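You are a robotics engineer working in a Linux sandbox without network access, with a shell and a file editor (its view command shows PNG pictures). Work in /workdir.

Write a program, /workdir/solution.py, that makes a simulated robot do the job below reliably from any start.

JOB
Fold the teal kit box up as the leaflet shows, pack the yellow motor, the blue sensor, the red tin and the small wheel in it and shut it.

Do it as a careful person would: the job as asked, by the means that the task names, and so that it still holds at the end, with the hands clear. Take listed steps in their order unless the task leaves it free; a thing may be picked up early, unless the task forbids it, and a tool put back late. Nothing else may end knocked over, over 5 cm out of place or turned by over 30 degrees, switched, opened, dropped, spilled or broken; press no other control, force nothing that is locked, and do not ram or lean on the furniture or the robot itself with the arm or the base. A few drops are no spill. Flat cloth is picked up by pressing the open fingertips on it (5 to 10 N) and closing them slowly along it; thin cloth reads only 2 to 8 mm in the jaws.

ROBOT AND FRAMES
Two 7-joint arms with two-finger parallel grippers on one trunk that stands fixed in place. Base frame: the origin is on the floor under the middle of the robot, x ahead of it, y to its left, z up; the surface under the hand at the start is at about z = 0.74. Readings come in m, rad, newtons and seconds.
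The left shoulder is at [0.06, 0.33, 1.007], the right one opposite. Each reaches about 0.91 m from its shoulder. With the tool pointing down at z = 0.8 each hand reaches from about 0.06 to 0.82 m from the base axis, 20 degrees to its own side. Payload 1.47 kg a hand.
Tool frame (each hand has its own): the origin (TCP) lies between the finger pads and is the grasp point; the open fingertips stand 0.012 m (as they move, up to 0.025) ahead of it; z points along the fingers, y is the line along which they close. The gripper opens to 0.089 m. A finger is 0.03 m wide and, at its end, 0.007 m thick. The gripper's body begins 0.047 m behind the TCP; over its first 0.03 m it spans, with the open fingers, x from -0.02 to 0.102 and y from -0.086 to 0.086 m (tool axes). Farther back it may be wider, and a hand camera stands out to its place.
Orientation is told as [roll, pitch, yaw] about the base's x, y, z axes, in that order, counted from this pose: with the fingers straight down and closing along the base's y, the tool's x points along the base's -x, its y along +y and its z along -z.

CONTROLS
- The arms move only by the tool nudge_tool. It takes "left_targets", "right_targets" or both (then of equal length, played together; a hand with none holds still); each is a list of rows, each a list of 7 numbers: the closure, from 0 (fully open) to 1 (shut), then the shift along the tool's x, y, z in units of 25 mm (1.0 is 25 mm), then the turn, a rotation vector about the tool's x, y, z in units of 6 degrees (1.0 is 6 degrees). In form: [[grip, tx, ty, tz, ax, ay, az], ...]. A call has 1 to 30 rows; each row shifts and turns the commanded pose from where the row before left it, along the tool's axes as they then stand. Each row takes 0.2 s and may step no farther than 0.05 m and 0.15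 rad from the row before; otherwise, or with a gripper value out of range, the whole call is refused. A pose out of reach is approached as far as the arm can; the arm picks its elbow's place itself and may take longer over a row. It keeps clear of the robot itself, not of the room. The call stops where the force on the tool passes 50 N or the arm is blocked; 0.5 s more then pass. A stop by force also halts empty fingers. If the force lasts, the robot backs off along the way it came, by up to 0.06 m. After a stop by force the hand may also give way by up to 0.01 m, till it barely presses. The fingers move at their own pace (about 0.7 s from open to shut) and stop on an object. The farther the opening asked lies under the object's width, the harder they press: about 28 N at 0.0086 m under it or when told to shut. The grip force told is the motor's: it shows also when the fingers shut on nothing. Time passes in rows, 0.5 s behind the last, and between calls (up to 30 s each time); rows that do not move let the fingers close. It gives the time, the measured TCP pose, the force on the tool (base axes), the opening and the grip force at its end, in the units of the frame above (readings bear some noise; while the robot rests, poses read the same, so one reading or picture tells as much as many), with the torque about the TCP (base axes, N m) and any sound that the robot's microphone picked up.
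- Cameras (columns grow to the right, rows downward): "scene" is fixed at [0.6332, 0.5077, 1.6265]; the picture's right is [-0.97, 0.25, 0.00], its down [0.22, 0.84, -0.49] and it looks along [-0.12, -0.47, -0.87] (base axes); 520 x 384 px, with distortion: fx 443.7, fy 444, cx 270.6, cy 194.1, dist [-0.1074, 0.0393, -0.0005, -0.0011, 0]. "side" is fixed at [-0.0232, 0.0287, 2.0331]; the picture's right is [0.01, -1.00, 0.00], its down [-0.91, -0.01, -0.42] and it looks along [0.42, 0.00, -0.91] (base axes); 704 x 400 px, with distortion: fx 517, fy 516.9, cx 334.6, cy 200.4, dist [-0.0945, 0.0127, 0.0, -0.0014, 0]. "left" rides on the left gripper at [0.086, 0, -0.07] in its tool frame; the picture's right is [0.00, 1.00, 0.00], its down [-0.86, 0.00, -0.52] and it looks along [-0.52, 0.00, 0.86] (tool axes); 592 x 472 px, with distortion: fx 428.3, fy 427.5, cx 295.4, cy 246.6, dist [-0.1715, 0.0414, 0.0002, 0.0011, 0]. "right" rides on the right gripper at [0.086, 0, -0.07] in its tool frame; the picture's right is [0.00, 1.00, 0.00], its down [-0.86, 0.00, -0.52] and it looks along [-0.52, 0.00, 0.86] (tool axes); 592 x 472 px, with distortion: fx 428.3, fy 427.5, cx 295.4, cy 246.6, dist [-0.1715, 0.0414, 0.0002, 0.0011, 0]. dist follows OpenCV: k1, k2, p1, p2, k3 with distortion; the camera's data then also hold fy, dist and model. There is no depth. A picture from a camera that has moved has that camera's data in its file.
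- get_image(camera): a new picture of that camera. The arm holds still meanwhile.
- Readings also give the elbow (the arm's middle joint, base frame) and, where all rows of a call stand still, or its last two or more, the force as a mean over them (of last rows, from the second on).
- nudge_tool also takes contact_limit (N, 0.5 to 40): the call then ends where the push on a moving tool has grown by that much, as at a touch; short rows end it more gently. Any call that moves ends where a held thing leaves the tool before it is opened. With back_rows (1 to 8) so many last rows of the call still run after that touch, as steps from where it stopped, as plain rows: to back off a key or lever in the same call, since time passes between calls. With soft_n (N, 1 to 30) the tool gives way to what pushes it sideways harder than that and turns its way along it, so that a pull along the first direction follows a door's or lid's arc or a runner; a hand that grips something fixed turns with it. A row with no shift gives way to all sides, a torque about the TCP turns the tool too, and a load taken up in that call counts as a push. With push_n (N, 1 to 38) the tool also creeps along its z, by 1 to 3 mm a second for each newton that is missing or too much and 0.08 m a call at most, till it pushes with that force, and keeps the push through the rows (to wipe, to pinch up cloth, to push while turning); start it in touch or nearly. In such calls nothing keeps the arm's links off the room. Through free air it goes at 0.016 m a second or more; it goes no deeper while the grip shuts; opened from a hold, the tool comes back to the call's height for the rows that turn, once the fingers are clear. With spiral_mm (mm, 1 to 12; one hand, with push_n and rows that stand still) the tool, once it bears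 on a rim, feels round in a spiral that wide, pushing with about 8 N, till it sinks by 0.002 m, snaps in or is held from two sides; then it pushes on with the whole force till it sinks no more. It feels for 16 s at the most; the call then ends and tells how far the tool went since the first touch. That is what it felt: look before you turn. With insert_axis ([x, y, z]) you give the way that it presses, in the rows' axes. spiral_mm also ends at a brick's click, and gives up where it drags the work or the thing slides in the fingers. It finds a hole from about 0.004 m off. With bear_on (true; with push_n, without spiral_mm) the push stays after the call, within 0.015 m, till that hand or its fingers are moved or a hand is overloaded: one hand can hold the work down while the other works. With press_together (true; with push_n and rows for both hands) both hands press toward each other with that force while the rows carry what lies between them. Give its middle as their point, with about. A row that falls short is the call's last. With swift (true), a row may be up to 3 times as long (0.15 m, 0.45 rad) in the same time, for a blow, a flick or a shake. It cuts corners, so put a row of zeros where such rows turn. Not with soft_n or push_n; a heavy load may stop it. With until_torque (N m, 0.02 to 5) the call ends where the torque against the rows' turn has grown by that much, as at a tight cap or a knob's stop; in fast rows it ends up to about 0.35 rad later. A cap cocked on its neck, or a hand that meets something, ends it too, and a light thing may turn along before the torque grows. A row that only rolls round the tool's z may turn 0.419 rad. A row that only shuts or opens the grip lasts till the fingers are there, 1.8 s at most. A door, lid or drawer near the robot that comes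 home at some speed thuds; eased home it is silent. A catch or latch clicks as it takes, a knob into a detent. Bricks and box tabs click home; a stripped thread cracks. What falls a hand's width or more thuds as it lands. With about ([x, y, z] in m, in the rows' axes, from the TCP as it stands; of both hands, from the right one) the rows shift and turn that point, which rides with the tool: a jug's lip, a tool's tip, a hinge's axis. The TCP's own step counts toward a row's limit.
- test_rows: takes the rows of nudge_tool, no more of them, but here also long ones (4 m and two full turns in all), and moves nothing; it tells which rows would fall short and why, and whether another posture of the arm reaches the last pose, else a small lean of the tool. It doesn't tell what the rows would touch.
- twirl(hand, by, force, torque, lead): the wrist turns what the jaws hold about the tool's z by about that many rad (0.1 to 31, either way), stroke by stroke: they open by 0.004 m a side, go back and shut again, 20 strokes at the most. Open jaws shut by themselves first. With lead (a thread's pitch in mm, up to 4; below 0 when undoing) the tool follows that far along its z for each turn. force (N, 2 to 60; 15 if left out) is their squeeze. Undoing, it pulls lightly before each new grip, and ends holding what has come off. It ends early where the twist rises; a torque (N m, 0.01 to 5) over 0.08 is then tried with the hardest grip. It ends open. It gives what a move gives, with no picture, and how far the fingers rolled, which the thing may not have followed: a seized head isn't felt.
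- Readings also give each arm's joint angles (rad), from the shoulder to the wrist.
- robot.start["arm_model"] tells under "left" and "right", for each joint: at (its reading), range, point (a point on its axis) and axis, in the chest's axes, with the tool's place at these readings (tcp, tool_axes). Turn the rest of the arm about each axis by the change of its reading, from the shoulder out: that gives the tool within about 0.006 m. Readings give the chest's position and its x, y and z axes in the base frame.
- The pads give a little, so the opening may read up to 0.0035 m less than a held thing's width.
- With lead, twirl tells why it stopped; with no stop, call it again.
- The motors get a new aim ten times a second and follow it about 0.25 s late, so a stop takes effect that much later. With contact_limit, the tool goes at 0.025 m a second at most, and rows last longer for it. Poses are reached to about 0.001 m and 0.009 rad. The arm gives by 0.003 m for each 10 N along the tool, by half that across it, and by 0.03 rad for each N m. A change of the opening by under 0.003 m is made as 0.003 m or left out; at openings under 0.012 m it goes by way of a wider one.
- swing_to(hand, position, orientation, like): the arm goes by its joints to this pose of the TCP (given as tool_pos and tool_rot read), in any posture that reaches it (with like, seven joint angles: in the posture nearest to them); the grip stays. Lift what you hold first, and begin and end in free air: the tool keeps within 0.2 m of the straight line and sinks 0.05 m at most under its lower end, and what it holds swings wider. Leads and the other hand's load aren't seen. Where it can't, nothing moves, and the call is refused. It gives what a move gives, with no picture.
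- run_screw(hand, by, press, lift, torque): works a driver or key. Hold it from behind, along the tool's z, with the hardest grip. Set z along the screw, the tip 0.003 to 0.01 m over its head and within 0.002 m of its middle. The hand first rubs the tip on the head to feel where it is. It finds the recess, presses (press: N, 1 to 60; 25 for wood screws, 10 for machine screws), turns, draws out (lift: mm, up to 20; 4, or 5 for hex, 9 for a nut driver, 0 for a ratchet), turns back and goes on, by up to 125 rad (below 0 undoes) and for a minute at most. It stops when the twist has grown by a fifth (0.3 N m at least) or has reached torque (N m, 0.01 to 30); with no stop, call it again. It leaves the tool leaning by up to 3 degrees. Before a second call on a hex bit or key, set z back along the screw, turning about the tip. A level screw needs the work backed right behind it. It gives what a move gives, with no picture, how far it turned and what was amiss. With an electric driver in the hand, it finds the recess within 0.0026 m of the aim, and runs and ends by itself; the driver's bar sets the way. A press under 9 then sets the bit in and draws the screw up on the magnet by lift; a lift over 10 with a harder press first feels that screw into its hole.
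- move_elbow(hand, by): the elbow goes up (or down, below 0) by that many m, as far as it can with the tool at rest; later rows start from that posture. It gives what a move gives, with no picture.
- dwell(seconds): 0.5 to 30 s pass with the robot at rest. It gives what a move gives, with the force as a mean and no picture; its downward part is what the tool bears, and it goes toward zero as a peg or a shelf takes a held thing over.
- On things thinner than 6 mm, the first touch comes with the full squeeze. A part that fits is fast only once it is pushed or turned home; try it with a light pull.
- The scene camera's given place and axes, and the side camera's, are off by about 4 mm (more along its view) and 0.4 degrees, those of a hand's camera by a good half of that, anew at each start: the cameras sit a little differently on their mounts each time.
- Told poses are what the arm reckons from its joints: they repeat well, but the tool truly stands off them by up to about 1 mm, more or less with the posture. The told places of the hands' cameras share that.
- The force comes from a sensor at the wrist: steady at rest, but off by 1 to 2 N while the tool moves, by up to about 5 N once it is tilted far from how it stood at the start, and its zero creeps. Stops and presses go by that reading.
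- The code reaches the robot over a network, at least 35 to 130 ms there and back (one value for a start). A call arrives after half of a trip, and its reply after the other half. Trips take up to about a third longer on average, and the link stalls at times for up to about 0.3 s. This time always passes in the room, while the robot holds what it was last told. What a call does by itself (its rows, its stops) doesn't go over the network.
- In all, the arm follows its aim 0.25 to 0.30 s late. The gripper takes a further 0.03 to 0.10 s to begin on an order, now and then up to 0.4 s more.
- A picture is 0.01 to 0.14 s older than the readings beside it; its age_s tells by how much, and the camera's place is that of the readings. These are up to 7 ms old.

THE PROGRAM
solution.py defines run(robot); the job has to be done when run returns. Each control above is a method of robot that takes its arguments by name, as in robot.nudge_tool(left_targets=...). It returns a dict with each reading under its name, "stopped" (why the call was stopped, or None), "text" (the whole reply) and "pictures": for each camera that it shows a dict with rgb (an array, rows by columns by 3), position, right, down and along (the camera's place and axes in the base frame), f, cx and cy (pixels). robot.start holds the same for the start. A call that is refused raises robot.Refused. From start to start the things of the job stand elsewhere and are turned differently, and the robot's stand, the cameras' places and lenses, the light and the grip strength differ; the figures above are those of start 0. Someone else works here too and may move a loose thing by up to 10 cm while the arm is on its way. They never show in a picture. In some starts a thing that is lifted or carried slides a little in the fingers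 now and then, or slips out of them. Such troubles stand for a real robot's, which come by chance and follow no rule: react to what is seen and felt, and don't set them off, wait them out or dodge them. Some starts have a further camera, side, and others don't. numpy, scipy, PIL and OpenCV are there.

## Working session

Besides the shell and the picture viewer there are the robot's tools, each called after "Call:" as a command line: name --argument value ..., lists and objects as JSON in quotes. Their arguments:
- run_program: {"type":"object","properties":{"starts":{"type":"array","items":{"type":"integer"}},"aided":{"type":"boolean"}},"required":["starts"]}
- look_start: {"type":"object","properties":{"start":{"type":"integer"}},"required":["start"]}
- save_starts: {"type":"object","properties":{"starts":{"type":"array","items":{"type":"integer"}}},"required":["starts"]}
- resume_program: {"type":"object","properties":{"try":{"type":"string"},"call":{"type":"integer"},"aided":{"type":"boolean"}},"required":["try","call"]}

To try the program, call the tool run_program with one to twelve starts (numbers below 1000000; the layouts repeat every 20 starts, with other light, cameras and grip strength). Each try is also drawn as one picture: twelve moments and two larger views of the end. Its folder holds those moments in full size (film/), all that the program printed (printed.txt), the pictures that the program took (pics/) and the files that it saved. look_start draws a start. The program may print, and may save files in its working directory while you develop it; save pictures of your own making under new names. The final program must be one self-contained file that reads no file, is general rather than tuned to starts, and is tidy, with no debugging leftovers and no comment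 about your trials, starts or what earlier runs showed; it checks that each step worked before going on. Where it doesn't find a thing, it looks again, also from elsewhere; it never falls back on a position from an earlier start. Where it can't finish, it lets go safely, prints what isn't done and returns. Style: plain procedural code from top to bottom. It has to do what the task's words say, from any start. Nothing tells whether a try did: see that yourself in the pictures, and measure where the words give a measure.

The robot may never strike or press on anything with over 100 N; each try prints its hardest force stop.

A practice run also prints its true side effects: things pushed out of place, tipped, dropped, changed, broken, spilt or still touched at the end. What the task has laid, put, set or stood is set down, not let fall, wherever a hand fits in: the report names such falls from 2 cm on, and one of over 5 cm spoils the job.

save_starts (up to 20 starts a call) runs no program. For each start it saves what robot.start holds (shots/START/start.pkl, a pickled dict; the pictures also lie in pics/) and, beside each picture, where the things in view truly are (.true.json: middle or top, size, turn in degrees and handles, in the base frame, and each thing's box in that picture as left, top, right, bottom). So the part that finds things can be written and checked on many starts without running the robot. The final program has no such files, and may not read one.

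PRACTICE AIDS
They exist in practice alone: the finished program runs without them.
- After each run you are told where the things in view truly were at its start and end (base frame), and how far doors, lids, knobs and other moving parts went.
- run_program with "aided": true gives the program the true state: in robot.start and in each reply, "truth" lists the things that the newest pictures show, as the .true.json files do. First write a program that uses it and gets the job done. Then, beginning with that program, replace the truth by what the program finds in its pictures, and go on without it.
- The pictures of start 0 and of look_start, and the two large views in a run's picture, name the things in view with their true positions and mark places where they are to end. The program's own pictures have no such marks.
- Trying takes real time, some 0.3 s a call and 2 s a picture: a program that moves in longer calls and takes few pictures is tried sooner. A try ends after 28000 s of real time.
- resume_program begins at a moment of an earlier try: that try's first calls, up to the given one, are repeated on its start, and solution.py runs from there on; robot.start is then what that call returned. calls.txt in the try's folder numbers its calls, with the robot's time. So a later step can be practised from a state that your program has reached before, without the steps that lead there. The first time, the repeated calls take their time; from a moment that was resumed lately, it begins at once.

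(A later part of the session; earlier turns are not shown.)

```bash
cd /workdir && cp -r src src_053 && cat > dev/sum.py <<'E'
import sys,glob,re,numpy as np
for d in sorted(glob.glob('/workdir/runs/%s*'%sys.argv[1])):
    L=open(d+'/log.txt').read().split('\n'); print('##',d.split('/')[-1])
    step=None; out={}
    for i,l in enumerate(L):
        if l.startswith('== '): step=l[3:]; out[step]=dict(f=0,loc=[],x=[])
        if step is None: continue
        o=out[step]
        m=re.match(r'\d+ (\S+) [lr]\[[^]]*\] F\[([^]]*)\]',l)
        if m and 'push' not in m[1] and 'wait' not in m[1]: o['f']=max(o['f'],np.linalg.norm([float(v) for v in m[2].split()]))
        if 'LOCATE' in l:
            w=l.split(); o['loc'].append(' '.join(w[2:]) if len(w)>4 or '-v' in sys.argv else w[2])
        if 'SETBACK' in l or l.startswith('   |') and 'heard: click' not in l: o['x'].append(l.strip()[:90])
        if 'JOINTS' in l: o['j7']=[float(a.split(',')[-1]) for a in re.findall(r'array\(\[([^]]*)\]',l)]
    for s,o in out.items():
        if '-all' in sys.argv or s not in('motor','sensor','tin','wheel','survey') or o['x']: print(' %s F%.0f j7%s'%(s[:14],o['f'],o.get('j7')),'; '.join(re.sub(r'err\([^)]*\) ','',x) for x in o['loc']),*o['x'])
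    print(' ',[l for l in L if l.startswith('ALL')])
E
python3 dev/sum.py 053 | cut -c1-330
```

```text
## 053_start10
 fold_sides F16 j7[2.7, 2.3] 110/0.000; 110/0.000 fs 91/91 ffe -28/-27 fbe -28/-27; 228/0.000; 158/0.000; 167/0.000 ns 89/89 nfe -22/-21 nbe -22/-21
 fold_front_ear F2 j7[2.2, 1.4] 188/0.000; 167/0.000 ns 90/90 fs 91/91
 raise_front_wa F16 j7[2.2, 1.4] 173/0.001; 102/0.013 front 35/37 rim 3/1 inner 29/27
 lock_front_wal F14 j7[2.2, 1.5] 164/0.006
 fold_back_ears F1 j7[2.2, 1.9] 209/0.001; 186/0.000; 173/0.000 ns 90/91 fs 91/91
 fold_lid_edges F1 j7[0.4, 2.0] 148/0.000; 148/0.000 fw 12/12; 150/0.000 fw 95/95; 142/0.000 nw 8/9; 142/0.000 nw 94/93; 133/0.002 flap 58/55
 raise_back_wal F1 j7[1.6, 1.3] 231/0.000; 231/0.000 lid 30/32; 139/0.000 back 47/77 lid 38/37
 shut_lid F24 j7[2.1, 2.1] 154/0.002 back 48/48 lid 37/37; 15/0.000 lid 91/93
  ['ALL fs=91 ns=90 ffe=90 nfe=90 fbe=91 nbe=90 front=90 rim=87 inner=92 back=88 lid=93 flap=87 fw=95 nw=93']
## 053_start13
 fold_sides F17 j7[2.5, 2.0] 147/0.000; 144/0.001 ns 89/89 nfe -19/-18 nbe -19/-18; 259/0.000; 148/0.000; 147/0.000 fs 17/17 ffe 1/0 fbe 1/0; 170/0.000 fs 92/92 ffe -31/-31 fbe -33/-31
 fold_front_ear F1 j7[2.2, 1.4] 190/0.000; 166/0.001 ns 89/89 fs 92/92
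 raise_front_wa F16 j7[2.2, 1.4] 165/0.001; 109/0.011 front 35/36 rim 1/1 inner 30/27
 lock_front_wal F20 j7[2.2, 1.5] 161/0.005
 fold_back_ears F1 j7[2.2, 1.9] 215/0.000; 186/0.000; 168/0.000 ns 90/90 fs 91/91
 fold_lid_edges F1 j7[0.5, 1.9] 146/0.000; 147/0.000 fw 15/16; 142/0.000 fw 96/95; 149/0.000 nw 11/12; 141/0.000 nw 94/94; 141/0.003 flap 60/56
 raise_back_wal F1 j7[1.6, 1.3] 223/0.001; 232/0.001 lid 30/32; 158/0.001 back 48/79 lid 37/36
 shut_lid F19 j7[2.2, 2.1] 154/0.003 back 48/48 lid 37/36; 91/0.018 lid 89/92
  ['ALL fs=91 ns=90 ffe=90 nfe=90 fbe=91 nbe=90 front=90 rim=86 inner=93 back=88 lid=92 flap=88 fw=95 nw=94']
## 053_start17
 fold_sides F1 j7[2.3, 2.5] 138/0.000; 139/0.000 ns 89/89 nfe -20/-20 nbe -21/-20; 242/0.000; 154/0.000; 155/0.000 fs 18/17 ffe 1/0 fbe 0/0; 167/0.000 fs 93/93 ffe -32/-33 fbe -34/-33
 fold_front_ear F2 j7[2.2, 1.5] 189/0.000; 172/0.000 ns 90/90 fs 92/92
 raise_front_wa F17 j7[2.2, 1.5] 167/0.000; 106/0.008 front 36/37 rim 3/1 inner 29/28
 lock_front_wal F21 j7[2.3, 1.6] 158/0.005
 fold_back_ears F1 j7[2.3, 1.9] 220/0.000; 179/0.000; 168/0.000 ns 90/90 fs 91/91
 fold_lid_edges F1 j7[0.5, 1.9] 155/0.000; 145/0.000 fw 15/16; 142/0.000 fw 95/95; 152/0.000 nw 91/91; 149/0.000 nw 95/95; 139/0.002 flap 59/56
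 raise_back_wal F1 j7[1.7, 1.4] 231/0.001; 222/0.001 lid 31/30; 173/0.003 back 48/79 lid 34/34
 shut_lid F18 j7[2.3, 2.2] 178/0.003 back 48/48 lid 35/34; 94/0.017 lid 90/92
  ['ALL fs=91 ns=90 ffe=90 nfe=90 fbe=90 nbe=90 front=90 rim=87 inner=92 back=88 lid=92 flap=88 fw=94 nw=95']
## 053_start19
 fold_sides F1 j7[2.3, 2.6] 137/0.000; 139/0.000 ns 89/89 nfe -20/-20 nbe -21/-20; 244/0.000; 158/0.000; 155/0.000 fs 17/17 ffe 1/0 fbe 0/0; 171/0.000 fs 92/92 ffe -31/-31 fbe -33/-31
 fold_front_ear F2 j7[2.2, 1.4] 194/0.000; 169/0.000 ns 90/90 fs 92/92
 raise_front_wa F16 j7[2.2, 1.4] 164/0.001; 101/0.006 front 35/37 rim 2/1 inner 29/28
 lock_front_wal F29 j7[2.2, 1.5] 163/0.005
 fold_back_ears F1 j7[2.2, 1.9] 223/0.000; 185/0.000; 169/0.000 ns 90/90 fs 91/91
 fold_lid_edges F1 j7[0.5, 1.9] 150/0.000; 150/0.000 fw 94/94; 144/0.000 nw 11/12; 144/0.000 nw 94/94; 143/0.002 flap 59/56
 raise_back_wal F1 j7[1.6, 1.3] 243/0.001; 230/0.000 lid 30/32; 155/0.001 back 48/77 lid 37/37
 shut_lid F20 j7[2.2, 2.2] 144/0.002 back 48/48 lid 37/37; 95/0.019 lid 120/92
  ['ALL fs=91 ns=90 ffe=90 nfe=90 fbe=90 nbe=90 front=90 rim=86 inner=93 back=88 lid=92 flap=87 fw=94 nw=94']
```

View /workdir/runs/053_start17/film.png

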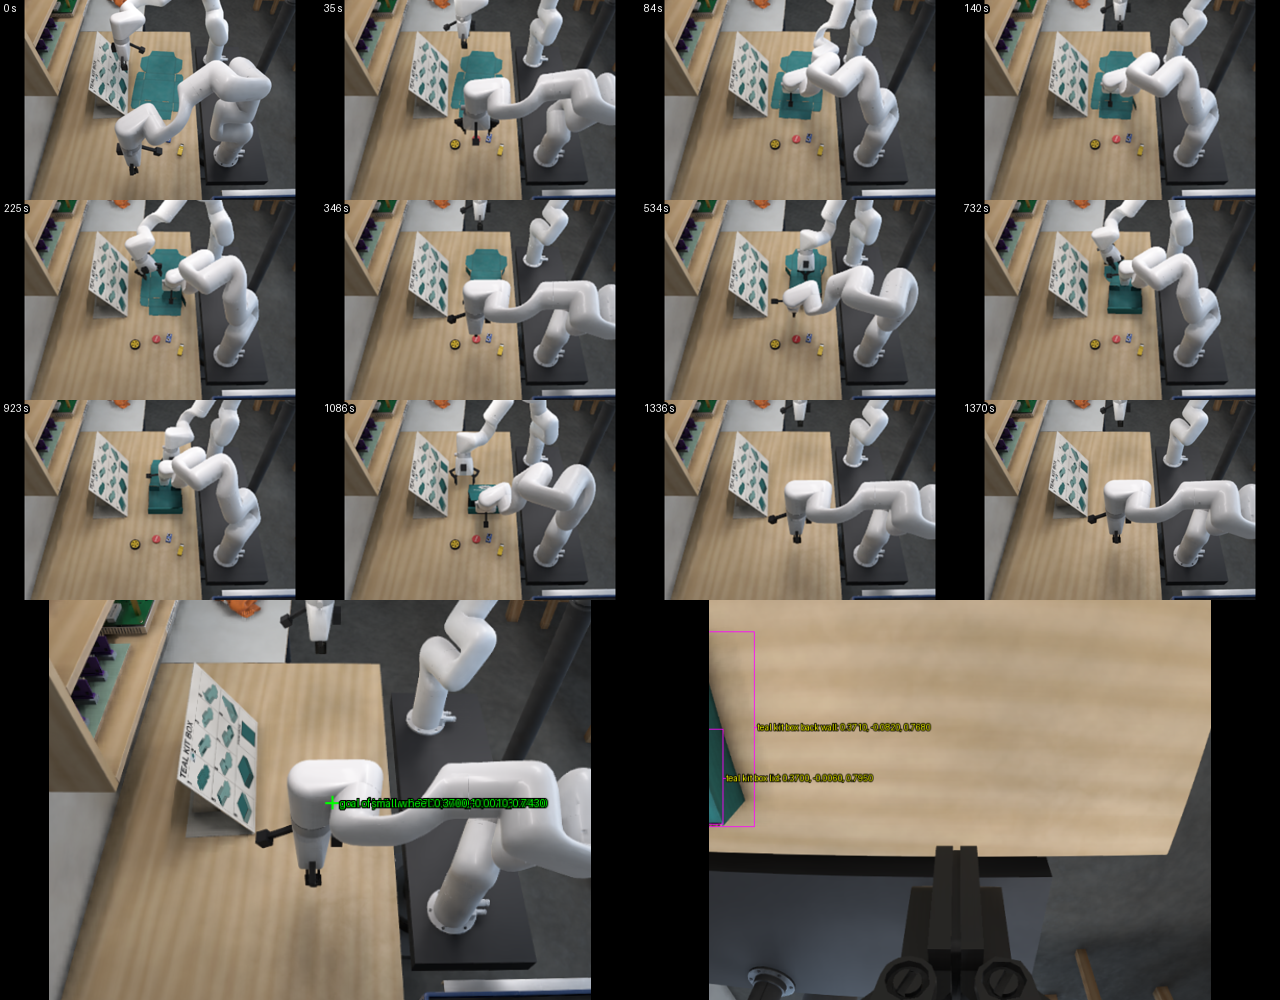

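```bash
cd /workdir && wc -l src/*.py && ls dev runs | head -150
```

```text
  125 src/a_model.py
  239 src/b_vision.py
  225 src/c_motion.py
  371 src/e_fold.py
  145 src/f_pack.py
   62 src/g_main.py
 1167 total
dev:
a.png
all_scene.png
b.png
b0.png
b2.png
cam.py
dry.py
dry2.py
head.py
kin.py
lay.py
lib0.py
lib1.py
lk.py
mk.py
sheet.py
sum.py
summ.py
t1.py
t2.py
t3.py
t4.py
t_leaf.py
top.png
top.py
vt.py
x_lift.py
x_parts.py

runs:
002_start0
003_start0
004_start0
005_start0
006_start0
007_start0
008_start0
009_start0
010_start0
011_start0
012_start0
013_start0
014_start0
015_start0
016_start0
017_start0
018_start0
019_start0
020_start0
021_start0
022_start0
023_start0
024_start0
025_start0
026_start0
027_start0
028_start0
029_start0
030_start0
031_start0
032_start0
033_start0
034_start0
035_start0
036_start0
037_start0
038_start0
039_start0
040_start0
041_start0
042_start0
043_start0
044_start0
045_start0
046_start0
046_start13
046_start5
046_start9
047_start0
047_start10
047_start6
047_start9
048_start13
048_start14
048_start5
048_start9
049_start13
049_start16
049_start19
049_start2
050_start13
051_start19
052_start13
053_start10
053_start13
053_start17
053_start19
```

```bash
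cd /workdir && cat src/a_model.py src/b_vision.py
```

```text
"""Fold the teal kit box as its leaflet shows, pack the four parts in it and shut it.

Lengths are in mm and angles in degrees.  The box frame has its origin on the table under the middle
of the box's floor; X points to the side wall far from the robot, Y to the front wall and Z up.
"""
from functools import partial

import cv2
import numpy as np
from scipy.optimize import least_squares
from scipy.spatial.transform import Rotation

LEFT, RIGHT = "left", "right"
HANDS = (LEFT, RIGHT)
FAR, NEAR = 1, -1
FRONT, BACK = 1, -1
SIDE_NAME = {FAR: "far", NEAR: "near"}
END_NAME = {FRONT: "front", BACK: "back"}

MOTOR, SENSOR, TIN, WHEEL = "yellow motor", "blue sensor", "red tin", "small wheel"
PARTS = {  # colour, the height at which that shows, length, width, place in the box
    MOTOR: ("yellow", 10, 63, 32, (-38, -32)),
    SENSOR: ("blue", 6, 48, 24, (-38, 36)),
    TIN: ("red", 16, 44, 44, (26, -36)),
    WHEEL: ("yellow", 18, 54, 54, (25, 28)),
}

state = {}


class Setback(Exception):
    """A step did not work."""


def succeeds(action, *arguments):
    try:
        action(*arguments)
        return True
    except (Setback, state["robot"].Refused) as trouble:
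        print(trouble)
        return False


# ---------------------------------------------------------------- geometry

def sin(angle):
    return np.sin(np.radians(angle))


def cos(angle):
    return np.cos(np.radians(angle))


def vec(*values):
    return np.array(values, float)


def toward(heading):
    return vec(cos(heading), sin(heading), 0)


def turn(axis, angle):
    """Rotation matrix about a unit axis."""
    return Rotation.from_rotvec(np.asarray(axis, float) * np.radians(angle)).as_matrix()


X, Y, Z = np.eye(3)
CARD = 2.6
SIDE_X, FRONT_Y, BACK_Y, LID_Y, FLAP_Y, WING_X = 94.0, 81.6, -81.6, -134.7, -287.5, 89.5
RIM_Y, INNER_Y = 135.7, 141.2


def mirrored(half):
    return half + [(-x, y) for x, y in reversed(half)]


def blank_panels():
    """The flat blank: name -> (parent, point on the crease, direction away from it, outline)."""
    panels = {
        "floor": (None, (0, 0), (0, 0), mirrored([(SIDE_X, BACK_Y), (SIDE_X, FRONT_Y)])),
        "front": ("floor", (0, FRONT_Y), (0, 1), mirrored([(96.3, FRONT_Y), (96.3, RIM_Y)])),
        "rim": ("front", (0, RIM_Y), (0, 1), mirrored([(91.7, RIM_Y), (91.7, INNER_Y)])),
        "inner": ("rim", (0, INNER_Y), (0, 1), mirrored(
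            [(91.7, INNER_Y), (88.5, 194), (69.5, 194), (67, 197), (36.5, 197), (34, 194)])),
        "back": ("floor", (0, BACK_Y), (0, -1), mirrored([(94.3, LID_Y), (94.3, BACK_Y)])),
        "lid": ("back", (0, LID_Y), (0, -1), mirrored([(90.5, FLAP_Y), (90.5, LID_Y)])),
        "flap": ("lid", (0, FLAP_Y), (0, -1), mirrored([(73.3, -332), (84.7, FLAP_Y)])),
    }
    for s, end in SIDE_NAME.items():
        for name, parent, crease, away, outline in (
            ("side", "floor", (SIDE_X, 0), (1, 0),
             [(SIDE_X, -78), (147.3, -78), (147.3, 79), (SIDE_X, 79)]),
            ("front ear", end + " side", (0, 79), (0, 1),
             [(97.5, 79), (145.5, 79), (145.5, 119), (135.5, 139), (97.5, 139)]),
            ("back ear", end + " side", (0, -78), (0, -1),
             [(97.5, -78), (145.5, -78), (145.5, -117), (135.5, -137.3), (97.5, -137.3)]),
            ("wing", "lid", (WING_X, 0), (1, 0),
             [(WING_X, -140.3), (98, -142), (109, -147.5), (120, -160), (128.5, -174), (135, -189),
              (135, -263), (WING_X, -280)]),
        ):
            panels[end + " " + name] = (parent, (s * crease[0], crease[1]), (s * away[0], away[1]),
                                        [(s * x, y) for x, y in outline])
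    return panels


PANELS = blank_panels()


def panel_frames(folds):
    """For each panel the turn and shift that take it from the flat blank to its folded place."""
    frames = {"floor": (np.eye(3), np.zeros(3))}
    for name, (parent, crease, away, _) in PANELS.items():
        if parent:
            rot, shift = frames[parent]
            pivot = vec(*crease, CARD / 2)
            fold = turn((away[1], -away[0], 0), folds.get(name, 0))
            frames[name] = (rot @ fold, shift + rot @ (pivot - fold @ pivot))
    return frames


def box_axes(box=None):
    """Turn and origin of the box frame in the base frame."""
    box = box or state["box"]
    return turn(Z, box["yaw"]), vec(box["x"], box["y"], state["table"])


# ---------------------------------------------------------------- pictures

MAP_X, MAP_Y = (50, 950), (-700, 650)
MOUNT_SPREAD = [2.5, 2.5, 2.5, 0.25, 0.25, 0.25]
POSE_SPREAD = {"x": 20, "y": 20, "yaw": 6}
TABLE_TINT = (1.15, 0.78)  # red and blue over green; the pictures are balanced on it


def prepare(picture, camera):
    """A picture freed of lens distortion and colour cast, with its camera and its colour masks."""
    lens = np.array([[picture["f"], 0, picture["cx"]],
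                     [0, picture.get("fy", picture["f"]), picture["cy"]], [0, 0, 1]])
    dist = np.array(picture.get("dist", np.zeros(5)), float)
    rgb = cv2.undistort(np.ascontiguousarray(picture["rgb"]), lens, dist)
    r, g, b = cv2.split(cv2.GaussianBlur(rgb.astype(np.float32), (0, 0), 0.8) + 1)
    table = (r > 1.2 * b) & (r > g) & (r > 50)
    light = 130
    if table.mean() > 0.05:
        light = np.median(g[table])
        r = r * np.clip(TABLE_TINT[0] / np.median((r / g)[table]), 0.88, 1.12)
        b = b * np.clip(TABLE_TINT[1] / np.median((b / g)[table]), 0.88, 1.12)
    masks = {"teal": (g > 1.25 * r) & (b > 0.65 * g) & (b < 1.35 * g) & (g > r + 10),
             "wood": (r > 1.05 * g) & (r < 1.5 * g) & (g > 1.08 * b) & (g < 1.9 * b) & (r > 40),
             "yellow": (g > 1.9 * b) & (r > 0.95 * g) & (r < 1.5 * g) & (g > 40),
             "blue": (b > 1.4 * g) & (b > 1.6 * r) & (b > 40),
             "red": (r > 1.9 * g) & (r > 1.6 * b) & (r > 50),
             "black": (r + g + b < 1.25 * light) & (g < 1.25 * r)}
    view = {name: cv2.morphologyEx(mask.astype(np.uint8), cv2.MORPH_OPEN, np.ones((3, 3), np.uint8))
            for name, mask in masks.items()}
    return {**view, "rgb": (r, g, b), "lens": lens, "camera": camera,
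            "place": 1000 * np.array(picture["position"], float),
            "axes": np.array([picture["right"], picture["down"], picture["along"]], float)}


def project(view, points):
    """Pixels of base-frame points, allowing for how the camera truly sits on its mount."""
    mount = state["mounts"].get(view["camera"], np.zeros(6))
    local = ((points - view["place"]) @ view["axes"].T - mount[:3]) @ turn(mount[3:], 1)
    local[..., 2] = np.maximum(local[..., 2], 1)
    return (local / local[..., 2:]) @ view["lens"][:2].T


def sample(image, pixels):
    """Values of an image at these pixels; zero outside it."""
    grid = np.clip(pixels, -9, 9999).astype(np.float32).reshape(-1, pixels.shape[-2], 2)
    values = cv2.remap(image.astype(np.float32), grid, None, cv2.INTER_LINEAR)
    return values.reshape(pixels.shape[:-1])


def from_above(view, image, cell, height=0):
    """An image laid out on a level plane: rows run along the base's x, columns along its y."""
    x, y = np.meshgrid(np.arange(*MAP_X, cell), np.arange(*MAP_Y, cell), indexing="ij")
    return sample(image, project(view, np.dstack([x, y, np.full(x.shape, state["table"] + height)])))


def outline_points(step=6):
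    """Points along the edges of both faces of every panel, each with a neighbour on its edge."""
    points = {}
    for name, (*_, outline) in PANELS.items():
        rows = []
        for a, b in zip(np.array(outline), np.roll(outline, -1, 0)):
            length = np.linalg.norm(b - a)
            count = int(length // step)
            for along in (np.arange(count) + 0.5) / max(count, 1):
                at = a + (b - a) * along
                rows += [[(*at, z), (*(at + (b - a) / length), z)] for z in (0, CARD)]
        points[name] = np.array(rows)
    return points


OUTLINES = outline_points()
CORNERS = {name: np.array([[(*c, 0), (*c, CARD)] for c in panel[3]]) for name, panel in PANELS.items()}


def place_model(box, points):
    """Base-frame places of points given on the panels of the flat blank."""
    rot, origin = box_axes(box)
    frames = panel_frames(box)
    return [(points[name] @ frames[name][0].T + frames[name][1]) @ rot.T + origin for name in points]


def draw_model(view, box):
    """The mask that the box would cover in a view."""
    mask = np.zeros(view["teal"].shape, np.uint8)
    for panel in place_model(box, CORNERS):
        pixels = np.round(np.clip(project(view, panel), -9999, 9999) * 16).astype(np.int32)
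        rims = np.concatenate([pixels, np.roll(pixels, -1, 0)[:, ::-1]], 1)
        for face in (pixels[:, 0], pixels[:, 1], *rims):
            cv2.fillPoly(mask, [np.ascontiguousarray(face)], 1, shift=4)
    return mask


def search_box(views, box, yaws, cell=4):
    """Rough pose of the box: where its footprint best covers teal and is ringed by bare table."""
    teal = sum(from_above(view, view["teal"], cell) for view in views)
    wood = sum(from_above(view, view["wood"], cell) for view in views)
    half = 360 // cell
    evidence = np.pad((teal - wood) / np.maximum(teal + wood, 1), half).astype(np.float32)
    found = []
    for yaw in yaws:
        shape = np.zeros((2 * half + 1, 2 * half + 1), np.uint8)
        for panel in place_model({**box, "x": 0, "y": 0, "yaw": yaw}, CORNERS):
            cv2.fillPoly(shape, [np.round(panel[:, 0, 1::-1] / cell + half).astype(np.int32)], 1)
        ring = cv2.dilate(shape, np.ones((9, 9), np.uint8)) - shape
        scores = cv2.matchTemplate(evidence, shape.astype(np.float32) - ring, cv2.TM_CCORR)
        _, score, _, (col, row) = cv2.minMaxLoc(scores)
        found.append((score, MAP_X[0] + row * cell, MAP_Y[0] + col * cell, yaw))
    return {**box, **dict(zip(POSE_SPREAD, max(found)[1:]))}


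def scan_fold(views, box, name):
    """Rough angle of a panel: the one that covers most teal and least table, near the expected one."""
    def merit(angle):
        covered = sum(np.sum(draw_model(view, {**box, name: angle}) * (view["teal"] - view["wood"].astype(int)))
                      for view in views)
        return covered - 4 * abs(angle - box.get(name, 0))
    return max([box.get(name, 0), *range(-40, 111, 8)], key=merit)


def match_edges(view, box, reach):
    """For the model's silhouette points: their numbers, normals and the card's edge seen along these."""
    points = np.concatenate(place_model(box, OUTLINES))
    pixels = project(view, points)
    at, tangent = pixels[:, 0], pixels[:, 1] - pixels[:, 0]
    normal = tangent[:, ::-1] * [1, -1] / (np.linalg.norm(tangent, axis=1, keepdims=True) + 1e-9)
    mask = draw_model(view, box)
    normal *= np.sign(sample(mask, at - 2 * normal) - sample(mask, at + 2 * normal))[:, None]
    size = view["teal"].shape[::-1]
    twin = np.arange(len(at)) ^ 1
    clear = (sample(mask, at + 1.6 * normal) < 0.3) & (sample(mask, at + 7 * normal) < 0.1)
    facing = np.sum((points[:, 0] - points[twin, 0]) * (view["place"] - points[:, 0]), 1) > 0
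    normal = np.where(clear[:, None], normal, normal[twin])
    index = np.flatnonzero((clear | clear[twin]) & facing & np.all((at > 6) & (at < np.subtract(size, 6)), 1))
    if len(index) == 0:
        return index, np.zeros((0, 2)), np.zeros((0, 2))
    at, normal = at[index], normal[index]
    steps = np.arange(-reach - 4, reach + 4.1, 0.5)
    line = at[:, None] + steps[:, None] * normal[:, None]
    r, g, _ = view["rgb"]
    teal, wood, redness = sample(view["teal"], line), sample(view["wood"], line), sample(r - g, line)
    crossing = (teal[:, :-16] > 0.5) & (wood[:, 16:] > 0.5)
    slope = (redness[:, 9:-7] - redness[:, 7:-9]) * crossing
    peak = np.argmax(slope * (1 - 0.5 * np.abs(steps[8:-8]) / reach), 1)
    weight = np.maximum(slope, 0) * (np.abs(np.arange(slope.shape[1]) - peak[:, None]) <= 3)
    offset = weight @ steps[8:-8] / (weight.sum(1) + 1e-9)
    seen = slope.max(1) > 2
    return index[seen], normal[seen], (at + offset[:, None] * normal)[seen]


def fit_box(views, box, panels=(), cameras=()):
    """Fit the box's pose, these panels' angles and these cameras' mounts to the card's edges."""
    names = [*POSE_SPREAD, *panels]
    spread = np.array([*POSE_SPREAD.values(), *[15] * len(panels), *MOUNT_SPREAD * len(cameras)], float)
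    values = first = np.array([box.get(name, 0) for name in names] + [0] * 6 * len(cameras), float)

    def adopt(trial):
        state["mounts"].update(zip(cameras, trial[len(names):].reshape(-1, 6)))
        return {**box, **dict(zip(names, map(float, trial)))}

    def misfit(trial):
        points = np.concatenate(place_model(adopt(trial), OUTLINES))[:, 0]
        errors = [np.sum((project(view, points[index]) - seen) * normal, 1)
                  for view, (index, normal, seen) in zip(views, matches)]
        return np.concatenate(errors + [2 * (trial - first) / spread])

    for reach in (24, 16, 10, 6, 4):
        matches = [match_edges(view, adopt(values), reach) for view in views]
        values = least_squares(misfit, values, loss="cauchy", f_scale=reach / 4, x_scale=spread,
                               max_nfev=8).x
    return adopt(values)


def agreement(view, box):
    """How many of the model's edge points are seen where they should be, and how much of it shows table."""
    index, normal, seen = match_edges(view, box, 4)
    at = project(view, np.concatenate(place_model(box, OUTLINES))[index, 0])
    inside = cv2.erode(draw_model(view, box), np.ones((7, 7), np.uint8))
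    return (int(np.sum(np.abs(np.sum((at - seen) * normal, 1)) < 2.5)),
            np.sum(inside & view["wood"]) / max(np.sum(inside), 1))


def fits(view, box):
    edges, bare = agreement(view, box)
    return edges >= 30 and bare < 0.03


def find_table_edge(views, cell=3):
    """The base x of the table's near edge, or None."""
    votes = []
    for view in views:
        wood = from_above(view, view["wood"], cell)
        light = from_above(view, view["rgb"][1], cell)
        known = from_above(view, np.maximum(view["wood"], view["teal"]), cell)
        inside = from_above(view, cv2.erode((view["rgb"][1] > 2).astype(np.uint8), np.ones((5, 5))), cell)
        step = (wood[4:] > 0.5) & (wood[2:-2] > 0.5) & (known[1:-3] <= 0.5) & (known[:-4] < 0.5) \
            & (inside[:-4] > 0.9) & (light[:-4] < 0.8 * light[4:])
        votes.append(step.sum(1))
    votes = np.convolve(np.sum(votes, 0), np.ones(3), "same")
    votes[(500 - MAP_X[0]) // cell:] = 0
    return MAP_X[0] + cell * (np.argmax(votes) + 1.5) if votes.max() > 40 else None



def ear_angle(view, name):
    """The angle of an ear that is folded in, told by its bare top edge against the teal; else -20."""
    root, corner = (vec(*point, CARD / 2) for point in PANELS[name][3][1:3])
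    edge = {name: np.linspace(0.7 * root + 0.3 * corner, corner, 20)}
    angles = np.arange(40, 140)
    lines = np.array([place_model({**state["box"], name: angle}, edge)[0] for angle in angles])
    r, g, _ = view["rgb"]
    redness = sample((r - g) / (r + g), project(view, lines)).mean(1)
    ridge = redness[10:-10] - np.maximum(redness[:-20], redness[20:])
    return float(angles[10 + np.argmax(ridge)]) if ridge.max() > 0.05 else -20.0


def find_part(view, name):
    """A part's middle on the table and the heading of its length, in the base frame; or None."""
    colour, height, *_ = PARTS[name]
    patch = (from_above(view, view[colour], 1, height) > 0.5).astype(np.uint8)
    patch = cv2.morphologyEx(patch, cv2.MORPH_CLOSE, np.ones((5, 5), np.uint8))
    outlines = [cv2.convexHull(c) for c in cv2.findContours(patch, cv2.RETR_EXTERNAL, cv2.CHAIN_APPROX_SIMPLE)[0]]
    for outline in sorted(outlines, key=cv2.contourArea, reverse=True):
        (col, row), size, angle = cv2.minAreaRect(outline)
        middle = vec(MAP_X[0] + row, MAP_Y[0] + col, state["table"] + height)
        heading = (90 if size[0] > size[1] else 0) - angle
        ring = project(view, middle + 24 * np.array([toward(a) for a in range(0, 360, 15)]))
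        tyre = sample(view["black"], ring).mean()
        if (not 600 < cv2.contourArea(outline) < 2400 or max(size) > 75 or middle[0] < state["edge"]
                or np.any((ring < 0) | (ring > view[colour].shape[::-1]))
                or name == WHEEL and tyre < 0.55 or name == MOTOR and tyre > 0.3):
            continue
        if name == MOTOR:
            # The middle lies off the yellow housing's, toward the end where the metal can hides the ground.
            ends = middle + np.outer((1, -1), np.linspace(26, 37, 12))[..., None] * toward(heading)
            ground = sample(view["wood"] | view["teal"], project(view, ends)).mean(1)
            middle += 7 * np.sign(ground[1] - ground[0]) * toward(heading)
        return middle - height * Z, heading
    return None
```

```bash
cd /workdir && cat src/c_motion.py
```

```text
# ---------------------------------------------------------------- moving the hands

OPEN = 88.8
TOOL_DOWN = np.diag([-1.0, 1.0, -1.0])
SHOULDER = {LEFT: vec(60, 330, 1007), RIGHT: vec(60, -330, 1007)}
OWN_SIDE = {LEFT: 1, RIGHT: -1}
OTHER = {LEFT: RIGHT, RIGHT: LEFT}
REST_POSTURE = [0.5, -0.5, -0.4, 2.3, -0.2, 1.3, 0.1]
STIFFNESS = 1.7  # N for each mm that a hand is held off its aim


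def upright(heading):
    """Fingers straight down, with the hand's camera toward this heading (0 is X, 90 is Y)."""
    return turn(Z, heading - 180) @ TOOL_DOWN


def lean(heading, angle):
    """The turn that tips the top of a tool toward this heading."""
    return turn(toward(heading + 90), angle)


def tip(width, finger=0, edge=0):
    """In tool axes: the middle of the fingertips, or of one pad's end.  They advance as they close."""
    return vec(edge, finger * width / 2, np.sqrt(55 ** 2 - (width / 2 - 9) ** 2) - 29.9)


def station(place, rot, width, finger=0, edge=0):
    """The TCP's pose and the opening that put the fingertips at a place of the box frame."""
    axes, origin = box_axes()
    return origin + axes @ (place - rot @ tip(width, finger, edge)), axes @ rot, width


def measured(hand):
    reading = state["reading"]
    rot = Rotation.from_euler("xyz", reading[hand + "_tool_rot"]).as_matrix() @ TOOL_DOWN
    return 1000 * np.array(reading[hand + "_tool_pos"]), rot


def opening(hand):
    return 1000 * state["reading"][hand + "_opening"]


def fingertip(hand, finger=0, edge=0):
    """Where the fingertips are in the box frame."""
    axes, origin = box_axes()
    position, rot = measured(hand)
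    return axes.T @ (position + rot @ tip(opening(hand), finger, edge) - origin)


def force(hand):
    """The force on the tool, in the box frame."""
    return box_axes()[0].T @ np.array(state["reading"][hand + "_contact_force"])


def closure(width):
    return float(np.clip(1 - width / OPEN, 0, 1))


def nudge(hand, rows, **options):
    state["reading"] = state["robot"].nudge_tool(**{hand + "_targets": rows}, **options)
    state["heard"] += state["reading"]["text"]
    return state["reading"]["stopped"]


def wait(seconds):
    state["reading"] = state["robot"].dwell(seconds=seconds)


def between(a, b, share):
    swing = Rotation.from_matrix(a[1].T @ b[1]).as_rotvec()
    return (a[0] + share * (b[0] - a[0]), a[1] @ Rotation.from_rotvec(share * swing).as_matrix(),
            a[2] + share * (b[2] - a[2]))


def angle_between(a, b):
    return np.degrees(Rotation.from_matrix(a.T @ b).magnitude())


def rows_along(path):
    return [[closure(b[2]), *map(float, a[1].T @ (b[0] - a[0]) / 25),
             *map(float, Rotation.from_matrix(a[1].T @ b[1]).as_rotvec(degrees=True) / 6)]
            for a, b in zip(path, path[1:])]


def move(hand, *stations, step=30, **options):
    """Take a hand through the stations in short rows.  Tells whether a contact limit ended that."""
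    path = [state["aim"][hand]]
    for goal in stations:
        last = path[-1]
        count = max(np.linalg.norm(goal[0] - last[0]) / step, angle_between(last[1], goal[1]) / 7,
                    abs(goal[2] - last[2]) / 20, 1)
        count = int(np.ceil(count - 0.01))
        path += [between(last, goal, (i + 1) / count) for i in range(count)]
    while len(path) > 1:
        part = path[:31]
        stopped = nudge(hand, rows_along(part), **options)
        if not stopped:
            state["aim"][hand], path = part[-1], path[len(part) - 1:]
            continue
        position, rot = measured(hand)
        passed = [(row, between(a, b, share)) for row, (a, b) in enumerate(zip(part, part[1:]))
                  for share in np.linspace(0, 1, 21)]
        row, nearest = min(passed, key=lambda entry: np.linalg.norm(entry[1][0] - position))
        on_line = "row's line" in state["reading"]["text"]
        state["aim"][hand] = nearest if on_line else (position, rot, nearest[2])
        if "left the tool" in stopped and not state["carrying"]:
            path = [state["aim"][hand]] + path[row + 1:]
        elif "contact_limit" in options and "left the tool" not in stopped:
            return True
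        else:
            raise Setback(f"the {hand} hand was stopped: {stopped}")
    return False


def shifted(hand, shift, width=None):
    """The hand's present aim, shifted in the box frame."""
    position, rot, now = state["aim"][hand]
    return position + box_axes()[0] @ shift, rot, now if width is None else width


def set_grip(hand, width):
    move(hand, shifted(hand, np.zeros(3), width))


def push(hand, newtons, way, **options):
    _, rot, width = state["aim"][hand]
    nudge(hand, [[closure(width), 0, 0, 0, 0, 0, 0]] * 6, push_n=newtons,
          insert_axis=list(map(float, rot.T @ way / np.linalg.norm(way))), **options)


def press(hand, newtons, bias=(0, 0, 0)):
    """Bear down by stages on what the hand touches and keep that push.

    The arm yields away from its shoulder under load, so the push leans toward it."""
    home = (SHOULDER[hand] - measured(hand)[0]) * [1, 1, 0]
    state["pressing"][hand] = 0.47 * home / np.linalg.norm(home) - Z + box_axes()[0] @ bias
    for share in (0.4, 0.75, 1):
        push(hand, share * newtons, state["pressing"][hand], bear_on=True)
    if force(hand)[2] < newtons / 2:
        raise Setback(f"the {hand} hand does not bear on the box")


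def rise(hand, height=110):
    """Ease off a kept push and lift the fingertips straight up to this height."""
    if hand in state["pressing"]:
        push(hand, 2, state["pressing"].pop(hand))
    for _ in range(2):
        state["aim"][hand] = (*measured(hand), state["aim"][hand][2])
        gap = height - fingertip(hand)[2]
        if gap > 3:
            move(hand, shifted(hand, min(gap, 10) * Z), shifted(hand, gap * Z), step=20)


def travel(hand, goal, height=110):
    """Go up, across above the box and gently down to a station."""
    rise(hand, height)
    drop = height - (goal[0][2] + goal[1][2] @ tip(goal[2]) - state["table"])
    move(hand, (goal[0] + max(drop, 0) * Z, *goal[1:]), step=40)
    if drop > 0 and move(hand, goal, step=10, contact_limit=8):
        raise Setback(f"something is under the {hand} hand")
    if np.linalg.norm(measured(hand)[0] - goal[0]) > 6:
        raise Setback(f"the {hand} hand did not reach its place")


def touch_down(hand, place, rot, edge=0, margin=8):
    """Set the shut fingertips on what lies at a place."""
    travel(hand, station(place + (margin + 2) * Z, rot, 0, edge=edge))
    if not move(hand, station(place - margin * Z, rot, 0, edge=edge), step=2, contact_limit=3):
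        raise Setback(f"the {hand} hand found nothing to bear on")


def parking(hand):
    """A hand's place of rest.  From here its wrist turns either way to every heading that the work needs."""
    return vec(400, 340 * OWN_SIDE[hand], state["table"] + 290), upright(0)


def swing_home(hand):
    """Go by the joints to the place of rest, in the posture that leaves the wrist most room."""
    position, rot = parking(hand)
    state["reading"] = state["robot"].swing_to(hand=hand, position=list(map(float, position / 1000)),
                                               orientation=[0.0, 0.0, np.pi], like=REST_POSTURE)
    state["aim"][hand] = (position, rot, state["aim"][hand][2])


def park(hand):
    """Take a hand up and aside."""
    rise(hand, 130)
    move(hand, (*parking(hand), state["aim"][hand][2]), step=40)
    succeeds(swing_home, hand)


# ---------------------------------------------------------------- looking

def snap(camera):
    return prepare(state["robot"].get_image(camera=camera)["pictures"][camera], camera)


def look(hand, x, y, height, heading):
    """A picture from a hand that stands, fingers down, at this place of the box frame."""
    goal = station(vec(x, y, height), upright(heading), OPEN)
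    rise(hand, min(height, 130))
    move(hand, goal, goal, goal, step=40)
    return snap(hand)


def locate(hand, spot, *panels):
    """Measure the box's pose and these panels' angles.  Tells how far the box lay from where it was thought."""
    before = state["box"]
    x, y, height, heading = spot
    for higher, turned in ((0, 0), (60, 0), (100, -30 * OWN_SIDE[hand])):
        view = look(hand, x, y, height + higher, heading + turned)
        box = before
        for searched in (False, True):
            if searched:
                box = search_box([view, snap("scene")], before, before["yaw"] + np.arange(-45, 46, 3))
            box = fit_box([view], box)
            for name in panels:
                box[name] = scan_fold([view], box, name)
            box = fit_box([view], box, panels)
            if fits(view, box):
                state.update(box=box, view=view)
                return np.hypot(box["x"] - before["x"], box["y"] - before["y"])
    raise Setback("the box is not seen as it should be")
```

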